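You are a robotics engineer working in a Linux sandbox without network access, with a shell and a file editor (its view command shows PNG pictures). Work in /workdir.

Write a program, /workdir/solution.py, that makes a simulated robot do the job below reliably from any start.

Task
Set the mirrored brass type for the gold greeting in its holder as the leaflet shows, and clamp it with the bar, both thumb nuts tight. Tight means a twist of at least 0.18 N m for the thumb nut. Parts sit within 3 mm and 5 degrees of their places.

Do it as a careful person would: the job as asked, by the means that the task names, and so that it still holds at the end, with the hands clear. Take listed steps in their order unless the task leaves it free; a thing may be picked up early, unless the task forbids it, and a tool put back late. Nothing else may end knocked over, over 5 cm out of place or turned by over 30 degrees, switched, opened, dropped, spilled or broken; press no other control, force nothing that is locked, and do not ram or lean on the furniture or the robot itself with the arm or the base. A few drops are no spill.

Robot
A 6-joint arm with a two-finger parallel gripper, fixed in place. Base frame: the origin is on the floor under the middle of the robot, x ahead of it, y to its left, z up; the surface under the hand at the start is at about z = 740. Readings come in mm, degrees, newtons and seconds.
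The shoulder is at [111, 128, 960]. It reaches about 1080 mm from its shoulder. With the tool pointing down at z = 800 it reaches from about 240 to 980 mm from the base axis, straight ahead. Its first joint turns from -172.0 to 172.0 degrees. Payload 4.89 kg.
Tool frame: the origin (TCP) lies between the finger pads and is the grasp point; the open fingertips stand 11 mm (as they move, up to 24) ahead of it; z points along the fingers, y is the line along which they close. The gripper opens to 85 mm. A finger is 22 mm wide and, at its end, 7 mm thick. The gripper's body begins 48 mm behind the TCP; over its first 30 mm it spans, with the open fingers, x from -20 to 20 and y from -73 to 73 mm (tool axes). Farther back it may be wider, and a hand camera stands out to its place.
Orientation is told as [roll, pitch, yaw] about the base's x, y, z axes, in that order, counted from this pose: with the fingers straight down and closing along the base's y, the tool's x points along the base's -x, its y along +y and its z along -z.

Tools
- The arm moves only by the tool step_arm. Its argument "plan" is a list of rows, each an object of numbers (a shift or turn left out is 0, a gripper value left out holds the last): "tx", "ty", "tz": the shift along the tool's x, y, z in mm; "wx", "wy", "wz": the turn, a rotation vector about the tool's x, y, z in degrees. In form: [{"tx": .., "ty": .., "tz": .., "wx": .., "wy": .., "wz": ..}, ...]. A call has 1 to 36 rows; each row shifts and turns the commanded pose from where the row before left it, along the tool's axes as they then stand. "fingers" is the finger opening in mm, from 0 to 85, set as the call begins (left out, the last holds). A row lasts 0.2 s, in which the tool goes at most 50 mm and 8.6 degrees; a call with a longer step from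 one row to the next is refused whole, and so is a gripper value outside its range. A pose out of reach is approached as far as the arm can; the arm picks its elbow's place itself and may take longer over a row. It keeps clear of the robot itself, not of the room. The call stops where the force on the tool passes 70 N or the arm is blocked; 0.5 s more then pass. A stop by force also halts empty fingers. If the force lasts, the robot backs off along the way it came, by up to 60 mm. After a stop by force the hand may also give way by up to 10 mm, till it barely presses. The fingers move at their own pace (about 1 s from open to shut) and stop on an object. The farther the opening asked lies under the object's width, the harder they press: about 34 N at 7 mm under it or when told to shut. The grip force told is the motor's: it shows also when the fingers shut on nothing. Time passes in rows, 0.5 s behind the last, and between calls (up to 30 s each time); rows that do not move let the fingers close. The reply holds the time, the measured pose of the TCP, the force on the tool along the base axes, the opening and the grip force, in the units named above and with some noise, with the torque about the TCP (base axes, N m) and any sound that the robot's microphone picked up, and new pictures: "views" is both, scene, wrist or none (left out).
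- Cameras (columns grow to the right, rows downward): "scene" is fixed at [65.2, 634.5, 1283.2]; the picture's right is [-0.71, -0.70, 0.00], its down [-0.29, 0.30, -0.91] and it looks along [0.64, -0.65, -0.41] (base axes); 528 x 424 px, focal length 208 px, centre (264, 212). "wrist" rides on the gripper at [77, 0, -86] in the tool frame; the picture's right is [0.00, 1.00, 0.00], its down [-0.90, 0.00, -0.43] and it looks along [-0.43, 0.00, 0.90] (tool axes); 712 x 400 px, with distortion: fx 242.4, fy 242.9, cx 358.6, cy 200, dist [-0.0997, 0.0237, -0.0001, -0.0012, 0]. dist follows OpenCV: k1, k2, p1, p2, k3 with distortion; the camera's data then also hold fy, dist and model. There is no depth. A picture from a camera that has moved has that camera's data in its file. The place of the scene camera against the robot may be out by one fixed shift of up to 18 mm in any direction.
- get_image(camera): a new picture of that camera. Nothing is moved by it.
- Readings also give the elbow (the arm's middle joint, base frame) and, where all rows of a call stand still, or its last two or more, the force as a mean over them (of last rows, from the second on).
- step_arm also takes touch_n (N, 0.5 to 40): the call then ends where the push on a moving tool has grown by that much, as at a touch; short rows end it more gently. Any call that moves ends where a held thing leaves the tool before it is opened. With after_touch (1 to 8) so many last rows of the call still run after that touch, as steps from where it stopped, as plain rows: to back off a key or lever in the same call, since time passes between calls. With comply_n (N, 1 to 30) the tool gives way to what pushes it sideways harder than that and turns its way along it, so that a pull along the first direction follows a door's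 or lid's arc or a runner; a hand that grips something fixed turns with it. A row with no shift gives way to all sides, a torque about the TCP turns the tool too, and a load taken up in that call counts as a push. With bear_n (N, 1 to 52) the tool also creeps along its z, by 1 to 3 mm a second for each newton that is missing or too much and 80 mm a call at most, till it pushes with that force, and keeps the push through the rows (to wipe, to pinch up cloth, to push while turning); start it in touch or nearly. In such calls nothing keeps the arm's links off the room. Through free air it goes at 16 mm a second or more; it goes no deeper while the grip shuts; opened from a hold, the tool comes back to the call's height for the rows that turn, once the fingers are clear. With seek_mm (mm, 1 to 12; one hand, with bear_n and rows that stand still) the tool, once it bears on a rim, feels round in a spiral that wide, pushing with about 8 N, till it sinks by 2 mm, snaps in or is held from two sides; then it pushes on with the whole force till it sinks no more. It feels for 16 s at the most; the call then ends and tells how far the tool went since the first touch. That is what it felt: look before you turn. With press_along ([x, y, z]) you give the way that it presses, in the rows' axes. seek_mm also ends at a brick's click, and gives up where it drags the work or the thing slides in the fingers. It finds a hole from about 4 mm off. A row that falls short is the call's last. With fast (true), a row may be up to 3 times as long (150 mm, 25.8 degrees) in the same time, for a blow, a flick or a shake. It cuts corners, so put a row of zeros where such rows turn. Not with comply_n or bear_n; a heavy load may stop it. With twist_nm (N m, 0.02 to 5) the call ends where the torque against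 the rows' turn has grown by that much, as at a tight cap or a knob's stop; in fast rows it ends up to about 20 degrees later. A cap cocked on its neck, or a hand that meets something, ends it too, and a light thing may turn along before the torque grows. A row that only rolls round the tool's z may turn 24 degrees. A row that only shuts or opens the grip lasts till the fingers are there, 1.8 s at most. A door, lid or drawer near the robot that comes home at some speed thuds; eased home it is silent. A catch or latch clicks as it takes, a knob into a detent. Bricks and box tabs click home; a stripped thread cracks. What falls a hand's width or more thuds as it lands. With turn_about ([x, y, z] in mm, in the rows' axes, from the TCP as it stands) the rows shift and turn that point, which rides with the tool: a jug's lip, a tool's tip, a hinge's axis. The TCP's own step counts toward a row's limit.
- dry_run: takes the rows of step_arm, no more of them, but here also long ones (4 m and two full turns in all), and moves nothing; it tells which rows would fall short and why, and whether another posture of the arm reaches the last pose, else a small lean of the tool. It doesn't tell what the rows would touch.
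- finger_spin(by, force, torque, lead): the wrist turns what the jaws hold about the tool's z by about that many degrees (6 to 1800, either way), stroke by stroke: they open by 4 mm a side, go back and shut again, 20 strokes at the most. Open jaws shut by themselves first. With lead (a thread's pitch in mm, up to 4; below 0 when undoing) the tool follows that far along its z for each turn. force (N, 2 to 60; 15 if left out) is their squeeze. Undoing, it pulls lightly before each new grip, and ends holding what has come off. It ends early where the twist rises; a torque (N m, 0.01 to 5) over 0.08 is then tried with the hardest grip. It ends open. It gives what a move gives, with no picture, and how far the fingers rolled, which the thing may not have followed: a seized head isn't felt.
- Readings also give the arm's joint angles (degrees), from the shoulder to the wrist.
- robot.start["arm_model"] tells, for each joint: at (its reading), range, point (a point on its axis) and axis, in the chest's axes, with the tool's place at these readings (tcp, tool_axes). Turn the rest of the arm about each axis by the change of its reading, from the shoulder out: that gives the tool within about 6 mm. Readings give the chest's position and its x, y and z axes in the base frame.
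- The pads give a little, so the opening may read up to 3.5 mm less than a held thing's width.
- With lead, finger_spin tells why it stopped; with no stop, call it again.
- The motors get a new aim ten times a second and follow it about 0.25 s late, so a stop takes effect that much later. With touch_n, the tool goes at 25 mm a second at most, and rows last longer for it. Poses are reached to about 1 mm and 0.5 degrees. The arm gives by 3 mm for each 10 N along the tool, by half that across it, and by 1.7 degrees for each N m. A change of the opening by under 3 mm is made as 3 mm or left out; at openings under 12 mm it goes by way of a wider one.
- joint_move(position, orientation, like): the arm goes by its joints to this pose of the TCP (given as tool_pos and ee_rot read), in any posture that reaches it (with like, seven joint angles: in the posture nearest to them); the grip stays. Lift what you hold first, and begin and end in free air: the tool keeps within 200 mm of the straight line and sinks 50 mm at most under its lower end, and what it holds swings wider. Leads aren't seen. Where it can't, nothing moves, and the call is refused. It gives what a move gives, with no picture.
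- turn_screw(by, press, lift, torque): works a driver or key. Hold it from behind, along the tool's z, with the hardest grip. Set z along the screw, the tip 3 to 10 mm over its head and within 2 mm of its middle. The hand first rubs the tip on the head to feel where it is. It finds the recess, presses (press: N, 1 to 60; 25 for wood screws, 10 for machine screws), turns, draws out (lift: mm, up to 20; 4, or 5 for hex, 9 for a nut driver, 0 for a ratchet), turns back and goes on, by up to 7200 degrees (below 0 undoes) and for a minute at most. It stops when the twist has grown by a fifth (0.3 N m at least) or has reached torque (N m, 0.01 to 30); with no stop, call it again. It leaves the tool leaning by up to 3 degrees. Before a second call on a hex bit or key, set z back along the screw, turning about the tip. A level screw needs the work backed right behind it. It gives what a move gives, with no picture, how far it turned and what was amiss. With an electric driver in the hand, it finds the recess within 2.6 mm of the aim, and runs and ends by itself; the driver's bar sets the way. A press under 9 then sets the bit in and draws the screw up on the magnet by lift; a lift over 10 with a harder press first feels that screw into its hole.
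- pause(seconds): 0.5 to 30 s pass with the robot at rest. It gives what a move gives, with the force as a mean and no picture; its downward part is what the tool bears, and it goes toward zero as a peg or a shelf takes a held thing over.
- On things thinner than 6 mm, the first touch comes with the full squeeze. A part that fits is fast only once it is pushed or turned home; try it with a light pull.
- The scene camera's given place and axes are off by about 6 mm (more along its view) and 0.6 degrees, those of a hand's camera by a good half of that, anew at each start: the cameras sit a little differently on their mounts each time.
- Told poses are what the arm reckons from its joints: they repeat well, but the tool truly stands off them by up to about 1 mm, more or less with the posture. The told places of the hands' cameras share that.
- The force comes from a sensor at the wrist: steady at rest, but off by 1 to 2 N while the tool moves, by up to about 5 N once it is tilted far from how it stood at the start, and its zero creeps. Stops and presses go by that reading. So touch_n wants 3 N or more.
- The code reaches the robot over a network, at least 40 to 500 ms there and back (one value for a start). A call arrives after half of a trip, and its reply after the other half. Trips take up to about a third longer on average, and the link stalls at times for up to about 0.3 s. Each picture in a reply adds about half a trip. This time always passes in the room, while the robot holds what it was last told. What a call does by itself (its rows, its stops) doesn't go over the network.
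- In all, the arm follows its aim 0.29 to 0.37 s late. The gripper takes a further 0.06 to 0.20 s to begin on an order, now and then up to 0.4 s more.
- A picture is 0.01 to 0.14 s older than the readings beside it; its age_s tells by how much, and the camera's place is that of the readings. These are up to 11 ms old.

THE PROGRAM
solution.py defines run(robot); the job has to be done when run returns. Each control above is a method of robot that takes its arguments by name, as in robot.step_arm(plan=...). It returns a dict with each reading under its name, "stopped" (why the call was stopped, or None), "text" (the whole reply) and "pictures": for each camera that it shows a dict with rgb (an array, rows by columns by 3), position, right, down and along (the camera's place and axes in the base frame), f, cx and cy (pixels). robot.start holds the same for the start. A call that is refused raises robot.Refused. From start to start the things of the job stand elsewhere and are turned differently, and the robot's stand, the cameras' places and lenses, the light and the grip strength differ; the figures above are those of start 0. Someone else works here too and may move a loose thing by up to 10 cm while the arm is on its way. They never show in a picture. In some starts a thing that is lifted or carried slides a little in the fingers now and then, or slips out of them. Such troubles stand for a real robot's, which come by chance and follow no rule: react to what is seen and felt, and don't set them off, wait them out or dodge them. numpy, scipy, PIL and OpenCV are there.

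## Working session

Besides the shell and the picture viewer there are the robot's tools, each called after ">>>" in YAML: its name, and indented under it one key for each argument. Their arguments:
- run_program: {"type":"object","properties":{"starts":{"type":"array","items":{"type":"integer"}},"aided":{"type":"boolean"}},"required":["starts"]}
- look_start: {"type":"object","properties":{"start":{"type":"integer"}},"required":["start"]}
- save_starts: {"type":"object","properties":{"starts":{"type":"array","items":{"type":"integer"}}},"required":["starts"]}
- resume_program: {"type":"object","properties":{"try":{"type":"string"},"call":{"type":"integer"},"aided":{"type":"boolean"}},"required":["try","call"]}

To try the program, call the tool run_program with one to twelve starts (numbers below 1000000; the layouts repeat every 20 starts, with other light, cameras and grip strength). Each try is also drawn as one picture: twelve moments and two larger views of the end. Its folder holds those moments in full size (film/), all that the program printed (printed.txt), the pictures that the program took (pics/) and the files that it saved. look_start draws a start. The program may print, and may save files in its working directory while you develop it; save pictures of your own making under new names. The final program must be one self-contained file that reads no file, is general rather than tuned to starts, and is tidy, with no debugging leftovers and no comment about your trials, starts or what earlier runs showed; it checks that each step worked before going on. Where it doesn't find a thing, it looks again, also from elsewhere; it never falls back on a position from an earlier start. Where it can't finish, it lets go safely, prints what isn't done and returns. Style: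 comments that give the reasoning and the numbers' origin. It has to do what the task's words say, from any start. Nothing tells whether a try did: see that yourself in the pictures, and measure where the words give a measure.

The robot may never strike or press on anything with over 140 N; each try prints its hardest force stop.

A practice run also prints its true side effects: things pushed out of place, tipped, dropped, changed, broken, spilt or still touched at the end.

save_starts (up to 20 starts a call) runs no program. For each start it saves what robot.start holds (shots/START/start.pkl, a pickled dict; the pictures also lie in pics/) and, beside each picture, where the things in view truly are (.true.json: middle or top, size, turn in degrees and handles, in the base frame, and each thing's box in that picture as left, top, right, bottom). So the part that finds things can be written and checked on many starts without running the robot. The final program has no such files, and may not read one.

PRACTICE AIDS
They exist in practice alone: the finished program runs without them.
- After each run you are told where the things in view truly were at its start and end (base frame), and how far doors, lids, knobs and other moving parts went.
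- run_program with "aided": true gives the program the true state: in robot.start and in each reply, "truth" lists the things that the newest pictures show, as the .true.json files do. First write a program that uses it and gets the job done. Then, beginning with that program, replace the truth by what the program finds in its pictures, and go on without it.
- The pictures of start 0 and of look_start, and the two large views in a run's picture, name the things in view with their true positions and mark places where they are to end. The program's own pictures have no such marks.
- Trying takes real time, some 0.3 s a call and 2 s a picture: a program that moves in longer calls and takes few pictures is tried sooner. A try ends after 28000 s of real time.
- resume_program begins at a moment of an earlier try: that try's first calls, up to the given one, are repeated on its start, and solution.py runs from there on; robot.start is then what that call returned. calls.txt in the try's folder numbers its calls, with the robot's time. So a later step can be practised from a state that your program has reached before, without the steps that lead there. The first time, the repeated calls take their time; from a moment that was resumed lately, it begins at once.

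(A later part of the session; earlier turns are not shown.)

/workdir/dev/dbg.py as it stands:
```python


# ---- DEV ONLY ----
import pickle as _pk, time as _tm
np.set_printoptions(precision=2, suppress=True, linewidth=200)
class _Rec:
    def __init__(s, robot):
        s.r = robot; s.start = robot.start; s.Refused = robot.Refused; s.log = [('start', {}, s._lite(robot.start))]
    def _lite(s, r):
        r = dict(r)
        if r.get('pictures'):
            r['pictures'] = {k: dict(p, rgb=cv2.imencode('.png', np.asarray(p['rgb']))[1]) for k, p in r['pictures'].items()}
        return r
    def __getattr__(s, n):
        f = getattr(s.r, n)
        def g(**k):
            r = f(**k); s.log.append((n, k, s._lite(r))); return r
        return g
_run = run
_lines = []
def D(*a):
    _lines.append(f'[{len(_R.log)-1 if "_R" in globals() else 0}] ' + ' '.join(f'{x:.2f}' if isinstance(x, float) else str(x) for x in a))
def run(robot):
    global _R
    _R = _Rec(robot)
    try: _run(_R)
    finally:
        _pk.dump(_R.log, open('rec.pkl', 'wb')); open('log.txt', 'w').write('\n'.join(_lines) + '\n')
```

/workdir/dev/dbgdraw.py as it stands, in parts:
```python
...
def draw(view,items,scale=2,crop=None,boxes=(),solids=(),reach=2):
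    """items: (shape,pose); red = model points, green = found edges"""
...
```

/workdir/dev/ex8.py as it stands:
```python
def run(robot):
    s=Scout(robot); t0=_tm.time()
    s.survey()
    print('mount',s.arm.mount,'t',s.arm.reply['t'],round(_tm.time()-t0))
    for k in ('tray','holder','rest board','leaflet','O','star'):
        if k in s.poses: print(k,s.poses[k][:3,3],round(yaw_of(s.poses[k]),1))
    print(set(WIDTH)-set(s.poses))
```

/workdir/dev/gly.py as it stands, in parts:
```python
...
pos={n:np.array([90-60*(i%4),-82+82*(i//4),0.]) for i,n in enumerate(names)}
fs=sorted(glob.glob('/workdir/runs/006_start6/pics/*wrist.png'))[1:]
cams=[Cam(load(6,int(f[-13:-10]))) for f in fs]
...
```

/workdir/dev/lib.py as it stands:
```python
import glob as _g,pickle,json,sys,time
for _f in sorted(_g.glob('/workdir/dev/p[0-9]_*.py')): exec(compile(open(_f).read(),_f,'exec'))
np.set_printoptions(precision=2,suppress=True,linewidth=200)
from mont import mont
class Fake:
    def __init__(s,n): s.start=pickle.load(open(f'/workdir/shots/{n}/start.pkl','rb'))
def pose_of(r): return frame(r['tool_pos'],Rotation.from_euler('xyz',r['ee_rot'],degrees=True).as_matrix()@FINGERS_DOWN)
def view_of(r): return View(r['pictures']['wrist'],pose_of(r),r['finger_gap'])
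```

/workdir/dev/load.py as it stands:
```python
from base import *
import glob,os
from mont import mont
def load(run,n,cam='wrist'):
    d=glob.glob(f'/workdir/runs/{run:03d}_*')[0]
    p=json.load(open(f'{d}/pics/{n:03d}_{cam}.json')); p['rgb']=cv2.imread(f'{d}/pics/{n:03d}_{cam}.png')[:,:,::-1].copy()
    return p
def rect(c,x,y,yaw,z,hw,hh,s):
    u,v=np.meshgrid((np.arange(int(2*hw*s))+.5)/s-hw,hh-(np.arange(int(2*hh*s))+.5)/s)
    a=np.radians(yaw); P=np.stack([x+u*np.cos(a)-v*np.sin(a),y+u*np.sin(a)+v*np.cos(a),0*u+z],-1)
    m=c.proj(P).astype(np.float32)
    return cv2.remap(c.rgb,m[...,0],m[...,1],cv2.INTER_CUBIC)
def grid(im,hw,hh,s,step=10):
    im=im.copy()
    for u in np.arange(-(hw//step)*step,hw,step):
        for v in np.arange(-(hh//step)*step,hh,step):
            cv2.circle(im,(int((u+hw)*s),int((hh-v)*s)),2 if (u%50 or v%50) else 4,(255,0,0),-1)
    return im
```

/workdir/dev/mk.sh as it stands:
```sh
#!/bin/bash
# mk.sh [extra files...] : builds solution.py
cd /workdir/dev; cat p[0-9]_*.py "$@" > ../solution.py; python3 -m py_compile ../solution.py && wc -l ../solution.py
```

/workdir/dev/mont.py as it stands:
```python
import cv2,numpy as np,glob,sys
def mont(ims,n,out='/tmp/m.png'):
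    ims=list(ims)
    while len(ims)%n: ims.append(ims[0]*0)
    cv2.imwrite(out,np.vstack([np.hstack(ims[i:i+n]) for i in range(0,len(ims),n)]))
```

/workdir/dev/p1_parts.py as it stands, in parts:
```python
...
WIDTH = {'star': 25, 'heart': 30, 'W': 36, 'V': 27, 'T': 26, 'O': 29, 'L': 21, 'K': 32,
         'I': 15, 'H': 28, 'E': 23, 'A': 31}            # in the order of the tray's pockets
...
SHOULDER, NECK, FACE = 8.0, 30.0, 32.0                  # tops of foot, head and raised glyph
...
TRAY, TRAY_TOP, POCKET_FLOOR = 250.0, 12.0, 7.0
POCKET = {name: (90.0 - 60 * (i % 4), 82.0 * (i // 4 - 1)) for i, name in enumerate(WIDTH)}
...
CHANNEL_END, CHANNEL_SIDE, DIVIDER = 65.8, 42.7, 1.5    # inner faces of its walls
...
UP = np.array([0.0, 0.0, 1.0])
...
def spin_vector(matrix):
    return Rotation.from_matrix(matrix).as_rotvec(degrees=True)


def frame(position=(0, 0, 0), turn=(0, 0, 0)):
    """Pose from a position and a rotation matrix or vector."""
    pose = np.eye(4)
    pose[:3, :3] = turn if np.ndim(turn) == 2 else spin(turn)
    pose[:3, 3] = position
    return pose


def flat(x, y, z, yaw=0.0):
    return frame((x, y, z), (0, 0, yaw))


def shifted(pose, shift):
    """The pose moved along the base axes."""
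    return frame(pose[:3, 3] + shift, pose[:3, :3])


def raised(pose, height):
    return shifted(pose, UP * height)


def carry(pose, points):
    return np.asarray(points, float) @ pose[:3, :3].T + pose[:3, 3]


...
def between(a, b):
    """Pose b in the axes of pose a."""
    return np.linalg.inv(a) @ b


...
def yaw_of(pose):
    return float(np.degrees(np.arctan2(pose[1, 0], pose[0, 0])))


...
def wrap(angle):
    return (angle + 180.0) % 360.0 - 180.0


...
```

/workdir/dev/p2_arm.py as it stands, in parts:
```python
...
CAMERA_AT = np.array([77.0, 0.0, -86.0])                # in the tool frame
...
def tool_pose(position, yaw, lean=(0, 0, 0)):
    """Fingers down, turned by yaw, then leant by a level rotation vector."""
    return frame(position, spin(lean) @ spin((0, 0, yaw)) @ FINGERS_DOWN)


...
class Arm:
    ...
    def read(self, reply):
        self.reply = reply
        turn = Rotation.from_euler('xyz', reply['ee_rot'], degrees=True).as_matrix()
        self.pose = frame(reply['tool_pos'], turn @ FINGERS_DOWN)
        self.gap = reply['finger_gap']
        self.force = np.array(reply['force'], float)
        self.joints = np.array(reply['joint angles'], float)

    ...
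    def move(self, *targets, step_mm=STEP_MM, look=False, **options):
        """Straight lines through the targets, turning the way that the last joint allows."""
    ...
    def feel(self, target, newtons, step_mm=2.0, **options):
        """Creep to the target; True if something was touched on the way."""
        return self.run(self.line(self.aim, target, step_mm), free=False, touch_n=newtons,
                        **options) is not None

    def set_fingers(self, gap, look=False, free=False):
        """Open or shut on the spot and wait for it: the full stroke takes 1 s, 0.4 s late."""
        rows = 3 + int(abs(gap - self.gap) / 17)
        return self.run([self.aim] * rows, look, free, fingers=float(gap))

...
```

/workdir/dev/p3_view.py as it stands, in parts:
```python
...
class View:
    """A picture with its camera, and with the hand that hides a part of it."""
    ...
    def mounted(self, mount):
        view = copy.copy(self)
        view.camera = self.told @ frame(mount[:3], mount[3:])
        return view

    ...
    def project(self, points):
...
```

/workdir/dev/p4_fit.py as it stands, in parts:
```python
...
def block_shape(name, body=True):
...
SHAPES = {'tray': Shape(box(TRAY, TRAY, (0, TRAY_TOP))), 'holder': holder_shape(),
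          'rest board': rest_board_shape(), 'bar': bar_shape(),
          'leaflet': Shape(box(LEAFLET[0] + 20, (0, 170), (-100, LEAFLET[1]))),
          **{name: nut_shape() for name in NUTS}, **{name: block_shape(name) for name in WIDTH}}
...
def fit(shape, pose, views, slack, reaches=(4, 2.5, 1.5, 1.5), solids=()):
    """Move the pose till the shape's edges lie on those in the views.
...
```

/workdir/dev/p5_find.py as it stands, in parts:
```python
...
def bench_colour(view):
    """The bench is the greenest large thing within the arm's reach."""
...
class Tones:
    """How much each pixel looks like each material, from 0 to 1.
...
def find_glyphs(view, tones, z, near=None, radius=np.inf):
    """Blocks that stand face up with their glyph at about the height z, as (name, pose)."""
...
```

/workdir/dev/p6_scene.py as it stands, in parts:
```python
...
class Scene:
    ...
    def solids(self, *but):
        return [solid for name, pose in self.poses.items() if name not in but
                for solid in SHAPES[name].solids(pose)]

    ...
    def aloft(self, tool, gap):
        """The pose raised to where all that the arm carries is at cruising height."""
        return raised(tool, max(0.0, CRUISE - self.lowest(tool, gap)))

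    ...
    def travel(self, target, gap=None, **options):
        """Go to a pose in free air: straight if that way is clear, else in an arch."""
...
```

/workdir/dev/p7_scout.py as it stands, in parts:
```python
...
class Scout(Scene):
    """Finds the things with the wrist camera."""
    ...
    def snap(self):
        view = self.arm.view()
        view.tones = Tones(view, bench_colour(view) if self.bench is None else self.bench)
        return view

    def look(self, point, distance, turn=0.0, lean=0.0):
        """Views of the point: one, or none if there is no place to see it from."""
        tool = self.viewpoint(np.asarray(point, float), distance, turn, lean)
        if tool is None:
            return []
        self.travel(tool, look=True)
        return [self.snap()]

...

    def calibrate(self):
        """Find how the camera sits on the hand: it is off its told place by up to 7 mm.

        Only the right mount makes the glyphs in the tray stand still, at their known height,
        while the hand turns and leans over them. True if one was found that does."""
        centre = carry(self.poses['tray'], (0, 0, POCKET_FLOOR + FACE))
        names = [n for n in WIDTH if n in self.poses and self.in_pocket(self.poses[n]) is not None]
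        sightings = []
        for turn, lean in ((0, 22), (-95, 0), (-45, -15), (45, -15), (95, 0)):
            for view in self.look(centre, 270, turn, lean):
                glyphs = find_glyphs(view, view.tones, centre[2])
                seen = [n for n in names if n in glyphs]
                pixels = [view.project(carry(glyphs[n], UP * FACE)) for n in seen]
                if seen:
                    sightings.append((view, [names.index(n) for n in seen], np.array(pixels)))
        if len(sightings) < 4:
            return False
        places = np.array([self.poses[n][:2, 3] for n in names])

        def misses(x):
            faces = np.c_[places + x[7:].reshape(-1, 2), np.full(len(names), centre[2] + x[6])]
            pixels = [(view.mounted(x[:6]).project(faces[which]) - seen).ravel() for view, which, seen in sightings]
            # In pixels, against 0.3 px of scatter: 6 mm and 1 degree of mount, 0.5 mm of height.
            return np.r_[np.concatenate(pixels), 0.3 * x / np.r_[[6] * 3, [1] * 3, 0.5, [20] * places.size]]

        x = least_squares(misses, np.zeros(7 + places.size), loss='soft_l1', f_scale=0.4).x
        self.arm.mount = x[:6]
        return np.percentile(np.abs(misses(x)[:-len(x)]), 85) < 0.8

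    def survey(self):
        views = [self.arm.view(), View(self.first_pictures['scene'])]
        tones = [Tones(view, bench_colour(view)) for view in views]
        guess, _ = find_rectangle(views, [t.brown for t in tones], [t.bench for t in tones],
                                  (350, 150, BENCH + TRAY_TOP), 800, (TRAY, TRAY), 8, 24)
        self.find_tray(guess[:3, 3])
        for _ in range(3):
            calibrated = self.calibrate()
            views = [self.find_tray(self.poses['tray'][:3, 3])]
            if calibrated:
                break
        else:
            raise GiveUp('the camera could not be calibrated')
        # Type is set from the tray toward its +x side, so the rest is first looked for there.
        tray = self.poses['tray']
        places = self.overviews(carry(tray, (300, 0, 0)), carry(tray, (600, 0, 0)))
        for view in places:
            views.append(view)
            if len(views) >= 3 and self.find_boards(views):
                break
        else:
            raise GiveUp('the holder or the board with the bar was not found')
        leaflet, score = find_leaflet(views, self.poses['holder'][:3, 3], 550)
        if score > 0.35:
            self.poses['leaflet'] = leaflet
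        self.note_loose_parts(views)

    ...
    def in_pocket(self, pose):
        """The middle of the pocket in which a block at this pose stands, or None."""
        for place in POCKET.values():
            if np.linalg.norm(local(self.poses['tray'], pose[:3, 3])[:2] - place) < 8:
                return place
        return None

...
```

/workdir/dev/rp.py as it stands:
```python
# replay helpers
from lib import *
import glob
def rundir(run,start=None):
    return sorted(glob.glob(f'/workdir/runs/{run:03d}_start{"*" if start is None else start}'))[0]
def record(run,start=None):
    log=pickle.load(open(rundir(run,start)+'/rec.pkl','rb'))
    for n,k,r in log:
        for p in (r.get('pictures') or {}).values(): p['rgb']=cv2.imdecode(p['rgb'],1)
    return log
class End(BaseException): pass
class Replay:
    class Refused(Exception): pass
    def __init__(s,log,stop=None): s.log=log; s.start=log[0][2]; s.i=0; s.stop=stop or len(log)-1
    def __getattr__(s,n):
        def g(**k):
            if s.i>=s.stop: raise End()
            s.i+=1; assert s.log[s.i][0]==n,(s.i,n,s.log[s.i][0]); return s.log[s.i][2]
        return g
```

View /tmp/m.png

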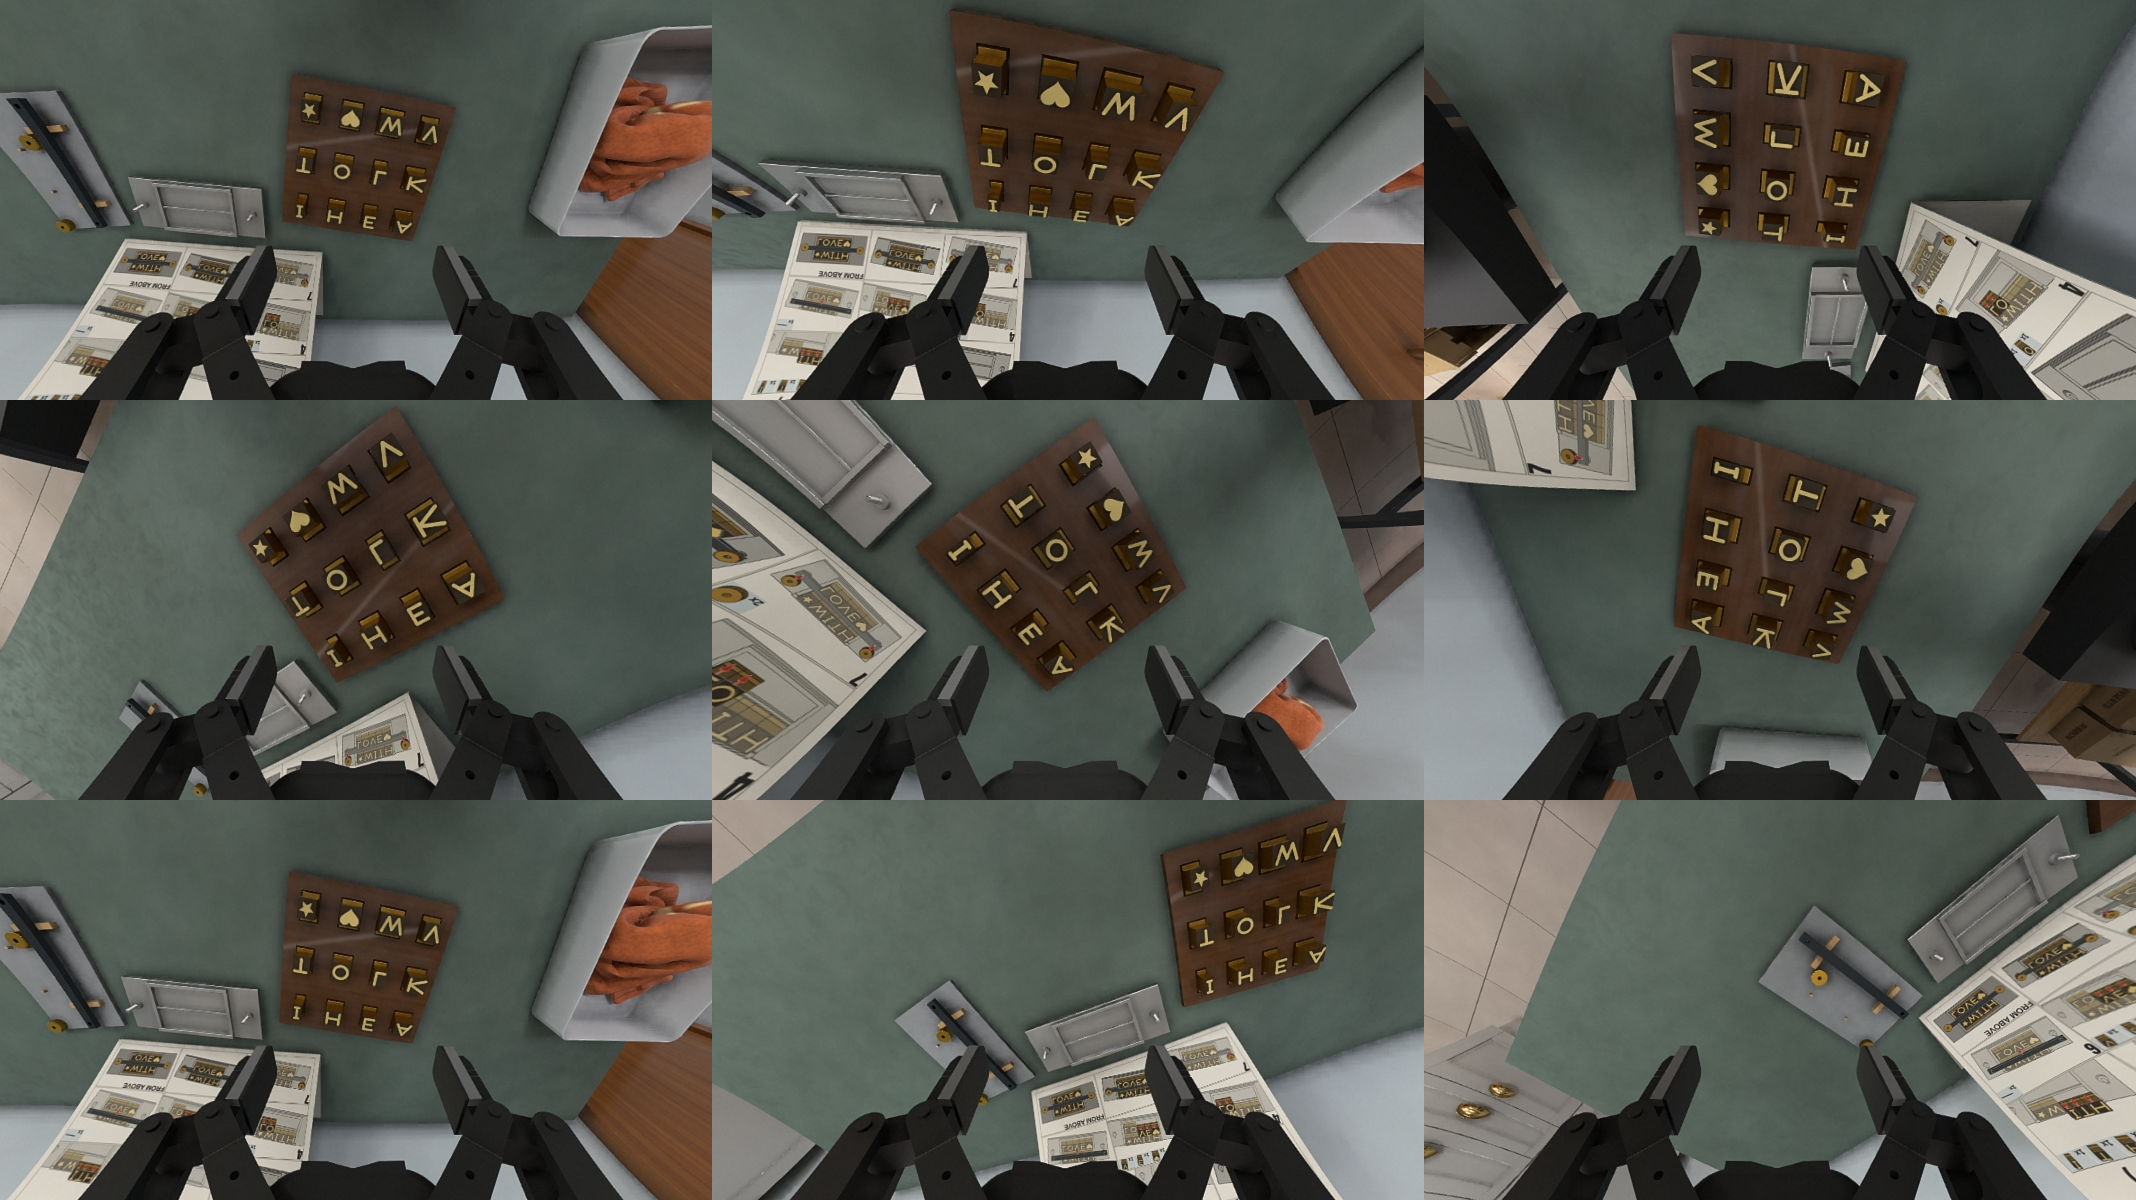

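```bash
cd /workdir/dev; cat > t4.py <<'E'
from rp import *
import load as L, os
cam=frame(CAMERA_AT,np.array([[0,1,0],[-.9026,0,-.4305],[-.4305,0,.9026]]).T)
def V(run,n):
    p=L.load(run,n); v=View(p); return View(p,v.told@np.linalg.inv(cam),85)
ns=sorted(int(os.path.basename(f)[:3]) for f in glob.glob(rundir(6)+'/pics/*wrist.png'))[1:]
old=[V(6,n) for n in ns]
new=[view_of(r) for n,k,r in record(10,6)[2:7]]
def cal(vs,zs):
    names=list(WIDTH); S=[]; P={}
    for v in vs:
        g=find_glyphs(v,Tones(v,bench_colour(v)),779); seen=list(g)
        if seen: S.append((v,[names.index(n) for n in seen],np.array([v.project(carry(g[n],UP*FACE)) for n in seen])))
        for n in seen: P[n]=g[n][:2,3]
    places=np.array([P.get(n,(0,0)) for n in names])
    def misses(x):
        faces=np.c_[places+x[7:].reshape(-1,2),np.full(12,779+x[6])]
        return np.r_[np.concatenate([(v.mounted(x[:6]).project(faces[w])-s).ravel() for v,w,s in S]),.3*x/np.r_[[6]*3,[1]*3,zs,[20]*24]]
    x=least_squares(misses,np.zeros(31),loss='soft_l1',f_scale=.4).x
    print(len(S),sum(len(s[1]) for s in S),x[:7],np.percentile(np.abs(misses(x)[:-31]),[50,85,99]), 'pitch',np.linalg.norm((places+x[7:].reshape(-1,2))[0]-(places+x[7:].reshape(-1,2))[11])/np.hypot(180,164))
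for vs in (old,new,old+new):
    for zs in (.05,.5,10): cal(vs,zs)
E
python3 t4.py
```

```text
13 119 [ 0.97 -4.98 -5.61 -0.52  0.44  0.01  0.02] [0.13 0.27 0.5 ] pitch 0.9990557257417183
13 119 [ 0.96 -4.89 -5.75 -0.52  0.44  0.01  0.18] [0.12 0.27 0.46] pitch 0.9990548331741612
13 119 [ 0.96 -4.88 -5.77 -0.52  0.44  0.01  0.2 ] [0.12 0.27 0.46] pitch 0.9990547438621912
5 60 [ 0.71 -5.7  -3.85 -0.66  0.51 -0.19  0.05] [0.12 0.22 0.59] pitch 0.9924566975710003
5 60 [ 0.89 -5.31 -1.79 -0.59  0.45 -0.06  0.83] [0.08 0.19 0.31] pitch 0.9825906005417062
5 60 [ 0.91 -5.24 -1.66 -0.58  0.45 -0.05  0.93] [0.08 0.19 0.33] pitch 0.9818477149549016
18 179 [ 0.94 -5.03 -5.68 -0.55  0.44  0.01  0.07] [0.13 0.27 0.52] pitch 0.9990792863004533
18 179 [ 0.93 -4.85 -5.99 -0.55  0.45  0.01  0.43] [0.13 0.27 0.46] pitch 0.9990793076605327
18 179 [ 0.93 -4.84 -6.02 -0.55  0.45  0.01  0.46] [0.13 0.27 0.46] pitch 0.9990792565611805
```

```bash
cd /workdir/dev; python3 - <<'E'
s=open('p7_scout.py').read()
a=s.index('    def calibrate'); b=s.index('    def survey')
s=s[:a]+'''    def calibrate(self):
        """Find how the camera sits on the hand: it is off its told place by up to 7 mm.

        Only the right mount keeps the glyphs in their pockets, at their known height, while
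        the hand turns, leans, rises and sinks over the tray. True if such a mount was found."""
        tray = self.poses['tray']
        centre = carry(tray, UP * (POCKET_FLOOR + FACE))
        names = [n for n in WIDTH if n in self.poses and self.in_pocket(self.poses[n]) == POCKET[n]]
        pockets = np.array([(*POCKET[n], POCKET_FLOOR + FACE) for n in names])
        sightings = []
        for distance, turn, lean in ((230, 0, 22), (330, -95, 0), (220, -45, -15), (320, 45, -15), (210, 95, 0)):
            for view in self.look(centre, distance, turn, lean):
                glyphs = find_glyphs(view, view.tones, centre[2])
                seen = [n for n in names if n in glyphs]
                if seen:
                    pixels = np.array([view.project(carry(glyphs[n], UP * FACE)) for n in seen])
                    sightings.append((view, [names.index(n) for n in seen], pixels))
        # How far off may be: the mount, the tray's pose, and each block in its pocket.
        slack = np.r_[[6] * 3, [1] * 3, 10, 10, 0.5, 3, [0.5] * 2 * len(names)]

        def misses(x):
            faces = carry(tray @ flat(*x[6:10]), pockets + np.c_[x[10:].reshape(-1, 2), np.zeros(len(names))])
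            pixels = [(view.mounted(x[:6]).project(faces[which]) - seen).ravel() for view, which, seen in sightings]
            return np.concatenate([*pixels, 0.3 * x / slack])           # pixels scatter by 0.3

        if len(sightings) < 4:
            return False
        x = least_squares(misses, 0 * slack, loss='soft_l1', f_scale=0.4).x
        self.arm.mount = x[:6]
        return np.percentile(np.abs(misses(x)[:-len(x)]), 85) < 0.8

'''+s[b:]
open('p7_scout.py','w').write(s)
E
./mk.sh ex8.py dbg.py
```

```text
1091 ../solution.py
```

>>> run_program:
  starts: [6]
  aided: true

```text
start 6: the program ran to its end; ended at 32 s after 9 calls; force stops 0; side effects: none; picture: runs/011_start6/film.png
truly, at the start (base frame, mm): type holder middle [683.0, -271.0, 760.0], turned 86.0 degrees; brass star block middle [504.0, -48.0, 763.0], turned -98.0 degrees; letter w block middle [521.0, 71.0, 763.0], turned -98.0 degrees; letter i block middle [666.0, -72.0, 763.0], turned -98.0 degrees; letter t block middle [585.0, -60.0, 763.0], turned -98.0 degrees; letter h block middle [674.0, -12.0, 763.0], turned -98.0 degrees; letter l block middle [602.0, 59.0, 763.0], turned -98.0 degrees; letter o block middle [593.0, -1.0, 763.0], turned -98.0 degrees; letter v block middle [530.0, 130.0, 763.0], turned -98.0 degrees; letter e block middle [683.0, 47.0, 763.0], turned -98.0 degrees; brass heart block middle [512.0, 11.0, 763.0], turned -98.0 degrees; clamp bar middle [610.0, -488.0, 764.0], turned 6.0 degrees; thumb nut middle [732.0, -566.0, 755.0], turned 136.0 degrees; letter k block middle [611.0, 118.0, 763.0], turned -98.0 degrees; type board middle [598.0, 29.0, 746.0], turned -98.0 degrees; letter a block middle [692.0, 106.0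, 763.0], turned -98.0 degrees
truly, at the end (base frame, mm): type holder middle [683.0, -271.0, 760.0], turned 86.0 degrees; brass star block middle [504.0, -48.0, 763.0], turned -98.0 degrees; letter w block middle [521.0, 71.0, 763.0], turned -98.0 degrees; letter i block middle [666.0, -72.0, 763.0], turned -98.0 degrees; letter t block middle [585.0, -60.0, 763.0], turned -98.0 degrees; letter h block middle [674.0, -12.0, 763.0], turned -98.0 degrees; letter l block middle [602.0, 59.0, 763.0], turned -98.0 degrees; letter o block middle [593.0, -1.0, 763.0], turned -98.0 degrees; letter v block middle [530.0, 130.0, 763.0], turned -98.0 degrees; letter e block middle [683.0, 47.0, 763.0], turned -98.0 degrees; brass heart block middle [512.0, 11.0, 763.0], turned -98.0 degrees; clamp bar middle [610.0, -488.0, 764.0], turned 6.0 degrees; thumb nut middle [563.0, -530.0, 755.0], turned -161.0 degrees; thumb nut middle [732.0, -566.0, 755.0], turned 136.0 degrees; clamp board middle [613.0, -518.0, 749.0], turned -84.0 degrees
mount [ 0.27 -4.94 -6.63 -0.63  0.59 -0.17] t 31.6 51
tray [598.13  28.85 740.  ] -98.1
holder [ 685.22 -272.26  740.  ] 86.5
rest board [ 614.17 -518.18  740.  ] -83.6
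leaflet [ 775.22 -254.26  740.  ] -90.0
O [594.06  -0.94 747.  ] 80.1
star [504.32 -48.82 747.  ] -99.0
set()
```

```bash
cd /workdir/dev; cat > ex9.py <<'E'
def run(robot):
    s=Scout(robot); arm=s.arm
    s.survey()
    T={t['name']:t for t in robot.start['truth']}
    right=CHANNEL_END
    for name,row in (('W',1),('I',1),('T',-1)):
        b=s.poses[name]
        if abs(wrap(yaw_of(b)-yaw_of(s.poses['tray'])))>90: b=b@flat(0,0,0,180)
        grip=tool_pose((min(0,WIDTH[name]/2-12.5),0,38.1),0)
        s.travel(raised(b@grip,50),44,look=True); v=s.snap()
        for body in (False,True):
            p,sh=fit(block_shape(name,body),b,[v],(4,4,0,0,0,4),(6,4,2.5,1.5,1.5),s.solids(name)); D(name,'fit',body,between(b,p)[:3,3],yaw_of(between(b,p)),sh)
            q,sh=fit(block_shape(name,body),p,[v],(4,4,4,0,0,4),(2.5,1.5,1.5),s.solids(name)); D('   free z',between(p,q)[:3,3],sh)
        b=p; tool=b@grip
        arm.move(raised(tool,22)); D('touch',arm.feel(tool,6,4)); f0=arm.force
        D('at',between(tool,arm.pose)[:3,3],arm.force)
        arm.set_fingers(20,look=True); D('gap',arm.gap,arm.force,arm.reply['gripper_force'],between(tool,arm.pose)[:3,3]); ih=between(arm.pose,b); v=s.snap()
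        q,sh=fit(block_shape(name),arm.pose@ih,[v],(3,3,0,0,0,3),(4,2.5,1.5,1.5)); D('gripped',between(arm.pose@ih,q)[:3,3],spin_vector(between(arm.pose@ih,q)[:3,:3]),sh)
        del s.poses[name]; s.held=name; s.in_hand=ih
        D('lift',arm.move(s.aloft(tool,28),step_mm=15,look=True),arm.force,arm.gap); v=s.snap()
        def inhand(v):
            for body in (False,True):
              for sl in ((3,3,0,0,0,3),(3,3,3,3,6,3)):
                q,sh=fit(block_shape(name,body),arm.pose@ih,[v],sl,(4,2.5,1.5,1.5)); d=between(arm.pose@ih,q); D('  in hand',body,d[:3,3],spin_vector(d[:3,:3]),sh)
            return between(arm.pose,fit(block_shape(name,False),arm.pose@ih,[v],(3,3,0,0,0,3),(4,2.5,1.5,1.5))[0])
        s.in_hand=inhand(v)
        if row<0: right=CHANNEL_END
        slot=flat(right-WIDTH[name]/2-3,row*22.1,12)
        tool=s.poses['holder']@slot@np.linalg.inv(s.in_hand)
        s.travel(raised(tool,45),look=True); v=s.snap(); s.in_hand=inhand(v)
        def holder(v):
            occ=s.solids('holder')+SHAPES[name].solids(arm.pose@s.in_hand)
            h,sh=fit(SHAPES['holder'],s.poses['holder'],[v],(5,5,0,0,0,2),(7,4,2.5,1.5,1.5),occ); d=between(s.poses['holder'],h); D('holder',h[:3,3],yaw_of(h),d[:3,3],sh)
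            q,sh=fit(SHAPES['holder'],h,[v],(5,5,3,0,0,2),(2.5,1.5,1.5),occ); D('   free z',between(h,q)[:3,3],sh)
            s.poses['holder']=h
        holder(v)
        tool=s.poses['holder']@slot@np.linalg.inv(s.in_hand)
        arm.move(raised(tool,12),step_mm=20,look=True); v=s.snap(); holder(v)
        tool=s.poses['holder']@slot@np.linalg.inv(s.in_hand); H=s.poses['holder']
        def where(): return between(H,arm.pose@s.in_hand)[:3,3]
        def force(): return (arm.force-f0)@H[:3,:3]
        arm.move(raised(tool,11)); arm.run([arm.aim]*3); f0=arm.force; D('above',where(),f0)
        D('down',arm.feel(raised(tool,-3),4,1.5),where(),force(),arm.reply['stopped'])
        arm.run([arm.aim]*3,free=False); D('rest',where(),force())
        if where()[2]<14.5:
            tool=raised(tool,2.5); arm.move(tool); D('up',where(),force())
            for ax,vals in ((1,(0,.5,1,1.4,1.8,0,-.5,-1,-1.4,-1.8,0)),(0,(1,2,2.5,3,3.5,4,4.4,2.5))):
                for d in vals:
                    arm.run([shifted(tool,H[:3,ax]*d)]*3,free=False); D('  probe',ax,d,where(),force())
            arm.feel(shifted(raised(tool,-5),H[:3,0]*2.5),4,1.5); D('floor',where(),force())
        arm.run([arm.aim]*3,free=False,look=True); inhand(s.snap())
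        s.poses[name]=arm.pose@s.in_hand; right=where()[0]-WIDTH[name]/2
        arm.set_fingers(35); s.held=None; D('open',arm.gap,arm.force)
        arm.move(raised(arm.aim,50),look=True); v=s.snap()
        q,sh=fit(block_shape(name,False),s.poses[name],[v],(3,3,0,0,0,3),(4,2.5,1.5,1.5)); D('left',between(H,q)[:3,3],yaw_of(between(H,q)),sh)
E
./mk.sh ex9.py dbg.py
```

```text
1139 ../solution.py
```

>>> run_program:
  starts: [6]
  aided: true

```text
start 6: the program ran to its end; ended at 151 s after 51 calls; force stops 0; side effects: none; picture: runs/012_start6/film.png
truly, at the start (base frame, mm): type holder middle [683.0, -271.0, 760.0], turned 86.0 degrees; brass star block middle [504.0, -48.0, 763.0], turned -98.0 degrees; letter w block middle [521.0, 71.0, 763.0], turned -98.0 degrees; letter i block middle [666.0, -72.0, 763.0], turned -98.0 degrees; letter t block middle [585.0, -60.0, 763.0], turned -98.0 degrees; letter h block middle [674.0, -12.0, 763.0], turned -98.0 degrees; letter l block middle [602.0, 59.0, 763.0], turned -98.0 degrees; letter o block middle [593.0, -1.0, 763.0], turned -98.0 degrees; letter v block middle [530.0, 130.0, 763.0], turned -98.0 degrees; letter e block middle [683.0, 47.0, 763.0], turned -98.0 degrees; brass heart block middle [512.0, 11.0, 763.0], turned -98.0 degrees; clamp bar middle [610.0, -488.0, 764.0], turned 6.0 degrees; thumb nut middle [732.0, -566.0, 755.0], turned 136.0 degrees; letter k block middle [611.0, 118.0, 763.0], turned -98.0 degrees; type board middle [598.0, 29.0, 746.0], turned -98.0 degrees; letter a block middle [692.0, 106.0, 763.0], turned -98.0 degrees
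truly, at the end (base frame, mm): type holder middle [683.0, -271.0, 760.0], turned 86.0 degrees; brass star block middle [504.0, -48.0, 763.0], turned -98.0 degrees; letter w block middle [663.0, -227.0, 768.0], turned 86.0 degrees; letter i block middle [662.0, -253.0, 768.0], turned 87.0 degrees; letter t block middle [707.0, -223.0, 771.0], turned 88.0 degrees; letter h block middle [674.0, -12.0, 763.0], turned -98.0 degrees; letter l block middle [602.0, 59.0, 763.0], turned -98.0 degrees; letter o block middle [593.0, -1.0, 763.0], turned -98.0 degrees; letter v block middle [530.0, 130.0, 763.0], turned -98.0 degrees; letter e block middle [683.0, 47.0, 763.0], turned -98.0 degrees; brass heart block middle [512.0, 11.0, 763.0], turned -98.0 degrees; clamp bar middle [610.0, -488.0, 764.0], turned 6.0 degrees; leaflet middle [868.0, -254.0, 873.0], turned -92.0 degrees; type board middle [598.0, 29.0, 746.0], turned -98.0 degrees; clamp board middle [613.0, -518.0, 749.0], turned -84.0 degrees; letter a block middle [692.0, 106.0, 763.0], turned -98.0 degrees
```

```bash
cd /workdir; cat runs/012_start6/log.txt | cut -c1-150
```

```text
[10] W fit False [ 0.   -0.43  0.  ] -0.40 1.00
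[10]    free z [-0.39  0.01  0.68] 1.00
[10] W fit True [-0.01 -0.4   0.  ] -0.47 0.79
[10]    free z [-0.23  0.01  0.4 ] 0.79
[12] touch False
[12] at [-0.08  0.03  0.1 ] [0.3 0.2 0.3]
[13] gap 28.10 [0.7 0.2 0.2] 38.50 [-0.07  0.13  0.1 ]
[13] gripped [-0.18 -0.29  0.  ] [-0.    0.   -0.05] 0.66
[14] lift None [ 0.6  0.4 -2.8] 28.10
[14]   in hand False [-0.28 -0.38  0.  ] [ 0.    0.   -0.12] 1.00
[14]   in hand False [-0.17 -0.18  0.37] [ 0.26 -0.6  -0.03] 1.00
[14]   in hand True [-0.31 -0.28  0.  ] [ 0.    0.   -0.06] 0.84
[14]   in hand True [-0.53 -0.21  0.54] [ 0.14 -0.26  0.05] 0.82
[15]   in hand False [-0.49 -0.76 -0.  ] [ 0.   -0.   -0.11] 1.00
[15]   in hand False [-0.41 -0.53  0.32] [ 0.3  -0.49  0.04] 1.00
[15]   in hand True [-0.56 -0.63  0.  ] [ 0.   -0.   -0.08] 0.84
[15]   in hand True [-0.9  -0.53  0.54] [ 0.21 -0.05  0.06] 0.83
[15] holder [ 684.64 -272.27  740.  ] 86.51 [0.  0.7 0. ] 0.51
[15]    free z [0.   1.34 3.22] 1.00
[16] holder [ 684.77 -272.28  740.  ] 86.49 [ 0.   -0.13  0.  ] 0.56
[16]    free z [-0.    1.24  2.36] 1.00
[18] above [45.27 22.09 23.3 ] [ 0.2  0.  -1.9]
[19] down True [45.13 22.85 15.4 ] [ 0.36  0.62 -1.  ] stopped in row 9: the force on the tool changed by as much as was asked; the commanded pose now
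[20] rest [45.04 22.68 15.5 ] [ 0.57  0.44 -0.9 ]
[21]   in hand False [-0.43 -0.71  0.  ] [-0.   -0.   -0.14] 1.00
[21]   in hand False [-0.32 -0.48  0.26] [ 0.33 -0.46  0.  ] 1.00
[21]   in hand True [-0.48 -0.63  0.  ] [ 0.   -0.   -0.02] 0.95
[21]   in hand True [-0.72 -0.5   0.35] [0.23 0.02 0.15] 0.93
[22] open 35.60 [0.3 0.5 0.3]
[23] left [42.92 23.15 15.49] -0.23 0.98
[24] I fit False [ 0.55 -1.54  0.  ] 0.82 1.00
[24]    free z [-0.3   0.    0.48] 1.00
[24] I fit True [ 0.53 -1.52  0.  ] 1.11 0.75
[24]    free z [-0.31  0.01  0.5 ] 0.75
[26] touch False
[26] at [ 0.14  0.45 -0.1 ] [-0.3  0.1  0.6]
[27] gap 28.10 [0.  0.3 0.5] 37.20 [0.23 0.34 0.  ]
[27] gripped [0. 0. 0.] [0. 0. 0.] 0.00
[28] lift None [ 0.4  0.1 -1.5] 28.10
[28]   in hand False [-0.  0.  0.] [0. 0. 0.] 0.00
[28]   in hand False [-0.  0.  0.] [0. 0. 0.] 0.00
[28]   in hand True [-0.  0.  0.] [0. 0. 0.] 0.00
[28]   in hand True [-0.  0.  0.] [0. 0. 0.] 0.00
[29]   in hand False [0. 0. 0.] [-0. -0.  0.] 0.00
[29]   in hand False [0. 0. 0.] [-0. -0.  0.] 0.00
[29]   in hand True [0. 0. 0.] [-0. -0.  0.] 0.00
[29]   in hand True [0. 0. 0.] [-0. -0.  0.] 0.00
[29] holder [ 683.69 -272.2   740.  ] 85.42 [0.02 1.08 0.  ] 0.39
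[29]    free z [-0.01  0.52  3.12] 1.00
[30] holder [ 684.37 -272.25  740.  ] 85.45 [ 0.   -0.68  0.  ] 0.36
[30]    free z [-0.01  0.81  2.19] 1.00
[32] above [16.77 22.47 23.41] [-0.3 -0.3 -1.1]
[33] down True [16.68 22.44 16.41] [0.79 1.47 0.7 ] stopped in row 8: the force on the tool changed by as much as was asked; the commanded pose now li
[34] rest [16.77 22.48 16.41] [0.86 0.57 1.2 ]
[35]   in hand False [ 0. -0.  0.] [-0.  0. -0.] 0.00
[35]   in hand False [ 0. -0.  0.] [-0.  0. -0.] 0.00
[35]   in hand True [-0.63  0.    0.  ] [-0.   -0.   -0.41] 0.96
[35]   in hand True [-0.71  0.01 -0.18] [ 0.29  0.59 -0.44] 0.95
[36] open 35.20 [0.  0.5 0.7]
[37] left [14.92 23.44 16.41] 1.07 1.00
[38] T fit False [ 0.03 -1.04  0.  ] 0.68 1.00
[38]    free z [-0.01 -0.    0.01] 1.00
[38] T fit True [-0.01 -1.04  0.  ] 0.68 0.80
[38]    free z [-0.03 -0.    0.05] 0.80
[40] touch False
[40] at [ 0.75  0.14 -0.3 ] [ 0.7  0.3 -0.3]
[41] gap 28.10 [ 0.7 -0.1  0.2] 38.20 [ 0.75  0.14 -0.3 ]
[41] gripped [ 0.17 -0.18  0.  ] [ 0.    0.   -0.14] 0.35
[42] lift None [-0.2  0.9 -2.2] 28.10
[42]   in hand False [-0.29 -0.25  0.  ] [ 0.    0.   -0.23] 1.00
[42]   in hand False [-0.16 -0.14 -0.08] [ 0.17 -0.08 -0.17] 1.00
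[42]   in hand True [-0.41 -0.23  0.  ] [0.   0.   0.11] 0.75
[42]   in hand True [-0.55 -0.22  0.18] [0.04 0.05 0.13] 0.75
[43]   in hand False [-0.66 -0.34  0.  ] [-0.   -0.   -0.18] 1.00
[43]   in hand False [-0.35 -0.18 -0.22] [ 0.28 -0.27 -0.23] 1.00
[43]   in hand True [-0.64 -0.38  0.  ] [-0.    0.   -0.09] 0.87
[43]   in hand True [-0.86 -0.43  0.08] [-0.14  0.46 -0.06] 0.87
[43] holder [ 683.   -272.17  740.  ] 86.55 [-0.03  1.37  0.  ] 0.52
[43]    free z [-0.   -1.34  3.21] 0.94
[44] holder [ 683.24 -272.18  740.  ] 87.21 [ 0.   -0.24  0.  ] 0.34
[44]    free z [-0.01 -0.99  2.83] 0.95
[46] above [ 50.24 -22.2   23.4 ] [ 1.   0.7 -1.9]
[47] down True [ 50.23 -21.9   16.9 ] [-0.73  0.57 -0.2 ] stopped in row 8: the force on the tool changed by as much as was asked; the commanded pose 
[48] rest [ 50.23 -22.    16.9 ] [-0.95  1.05  1.1 ]
[49]   in hand False [-0.47 -0.49  0.  ] [ 0.   0.  -0.2] 1.00
[49]   in hand False [-0.25 -0.3  -0.19] [ 0.31 -0.15 -0.18] 1.00
[49]   in hand True [-0.58 -0.5   0.  ] [ 0.   -0.    0.02] 0.99
[49]   in hand True [-0.63 -0.54 -0.09] [-0.09  0.26 -0.01] 0.99
[50] open 35.20 [2.4 0.  2.2]
[51] left [ 48.85 -24.2   16.9 ] -0.29 0.92
```

```bash
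cd /workdir/dev; cat > v3.py <<'E'
from rp import *
from dbgdraw import draw
log=record(12,6); m=np.array([0.27,-4.94,-6.63,-0.63,0.59,-0.17])
V=lambda i:view_of(log[i][2]).mounted(m)
H=flat(684.6,-272.3,740,86.5)
ims=[draw(V(i),[(SHAPES['holder'],H)],2,((358,170),230,170),reach=4) for i in (16,23,30,51)]
mont(ims,2)
E
python3 v3.py
```

```text
(no output)
```

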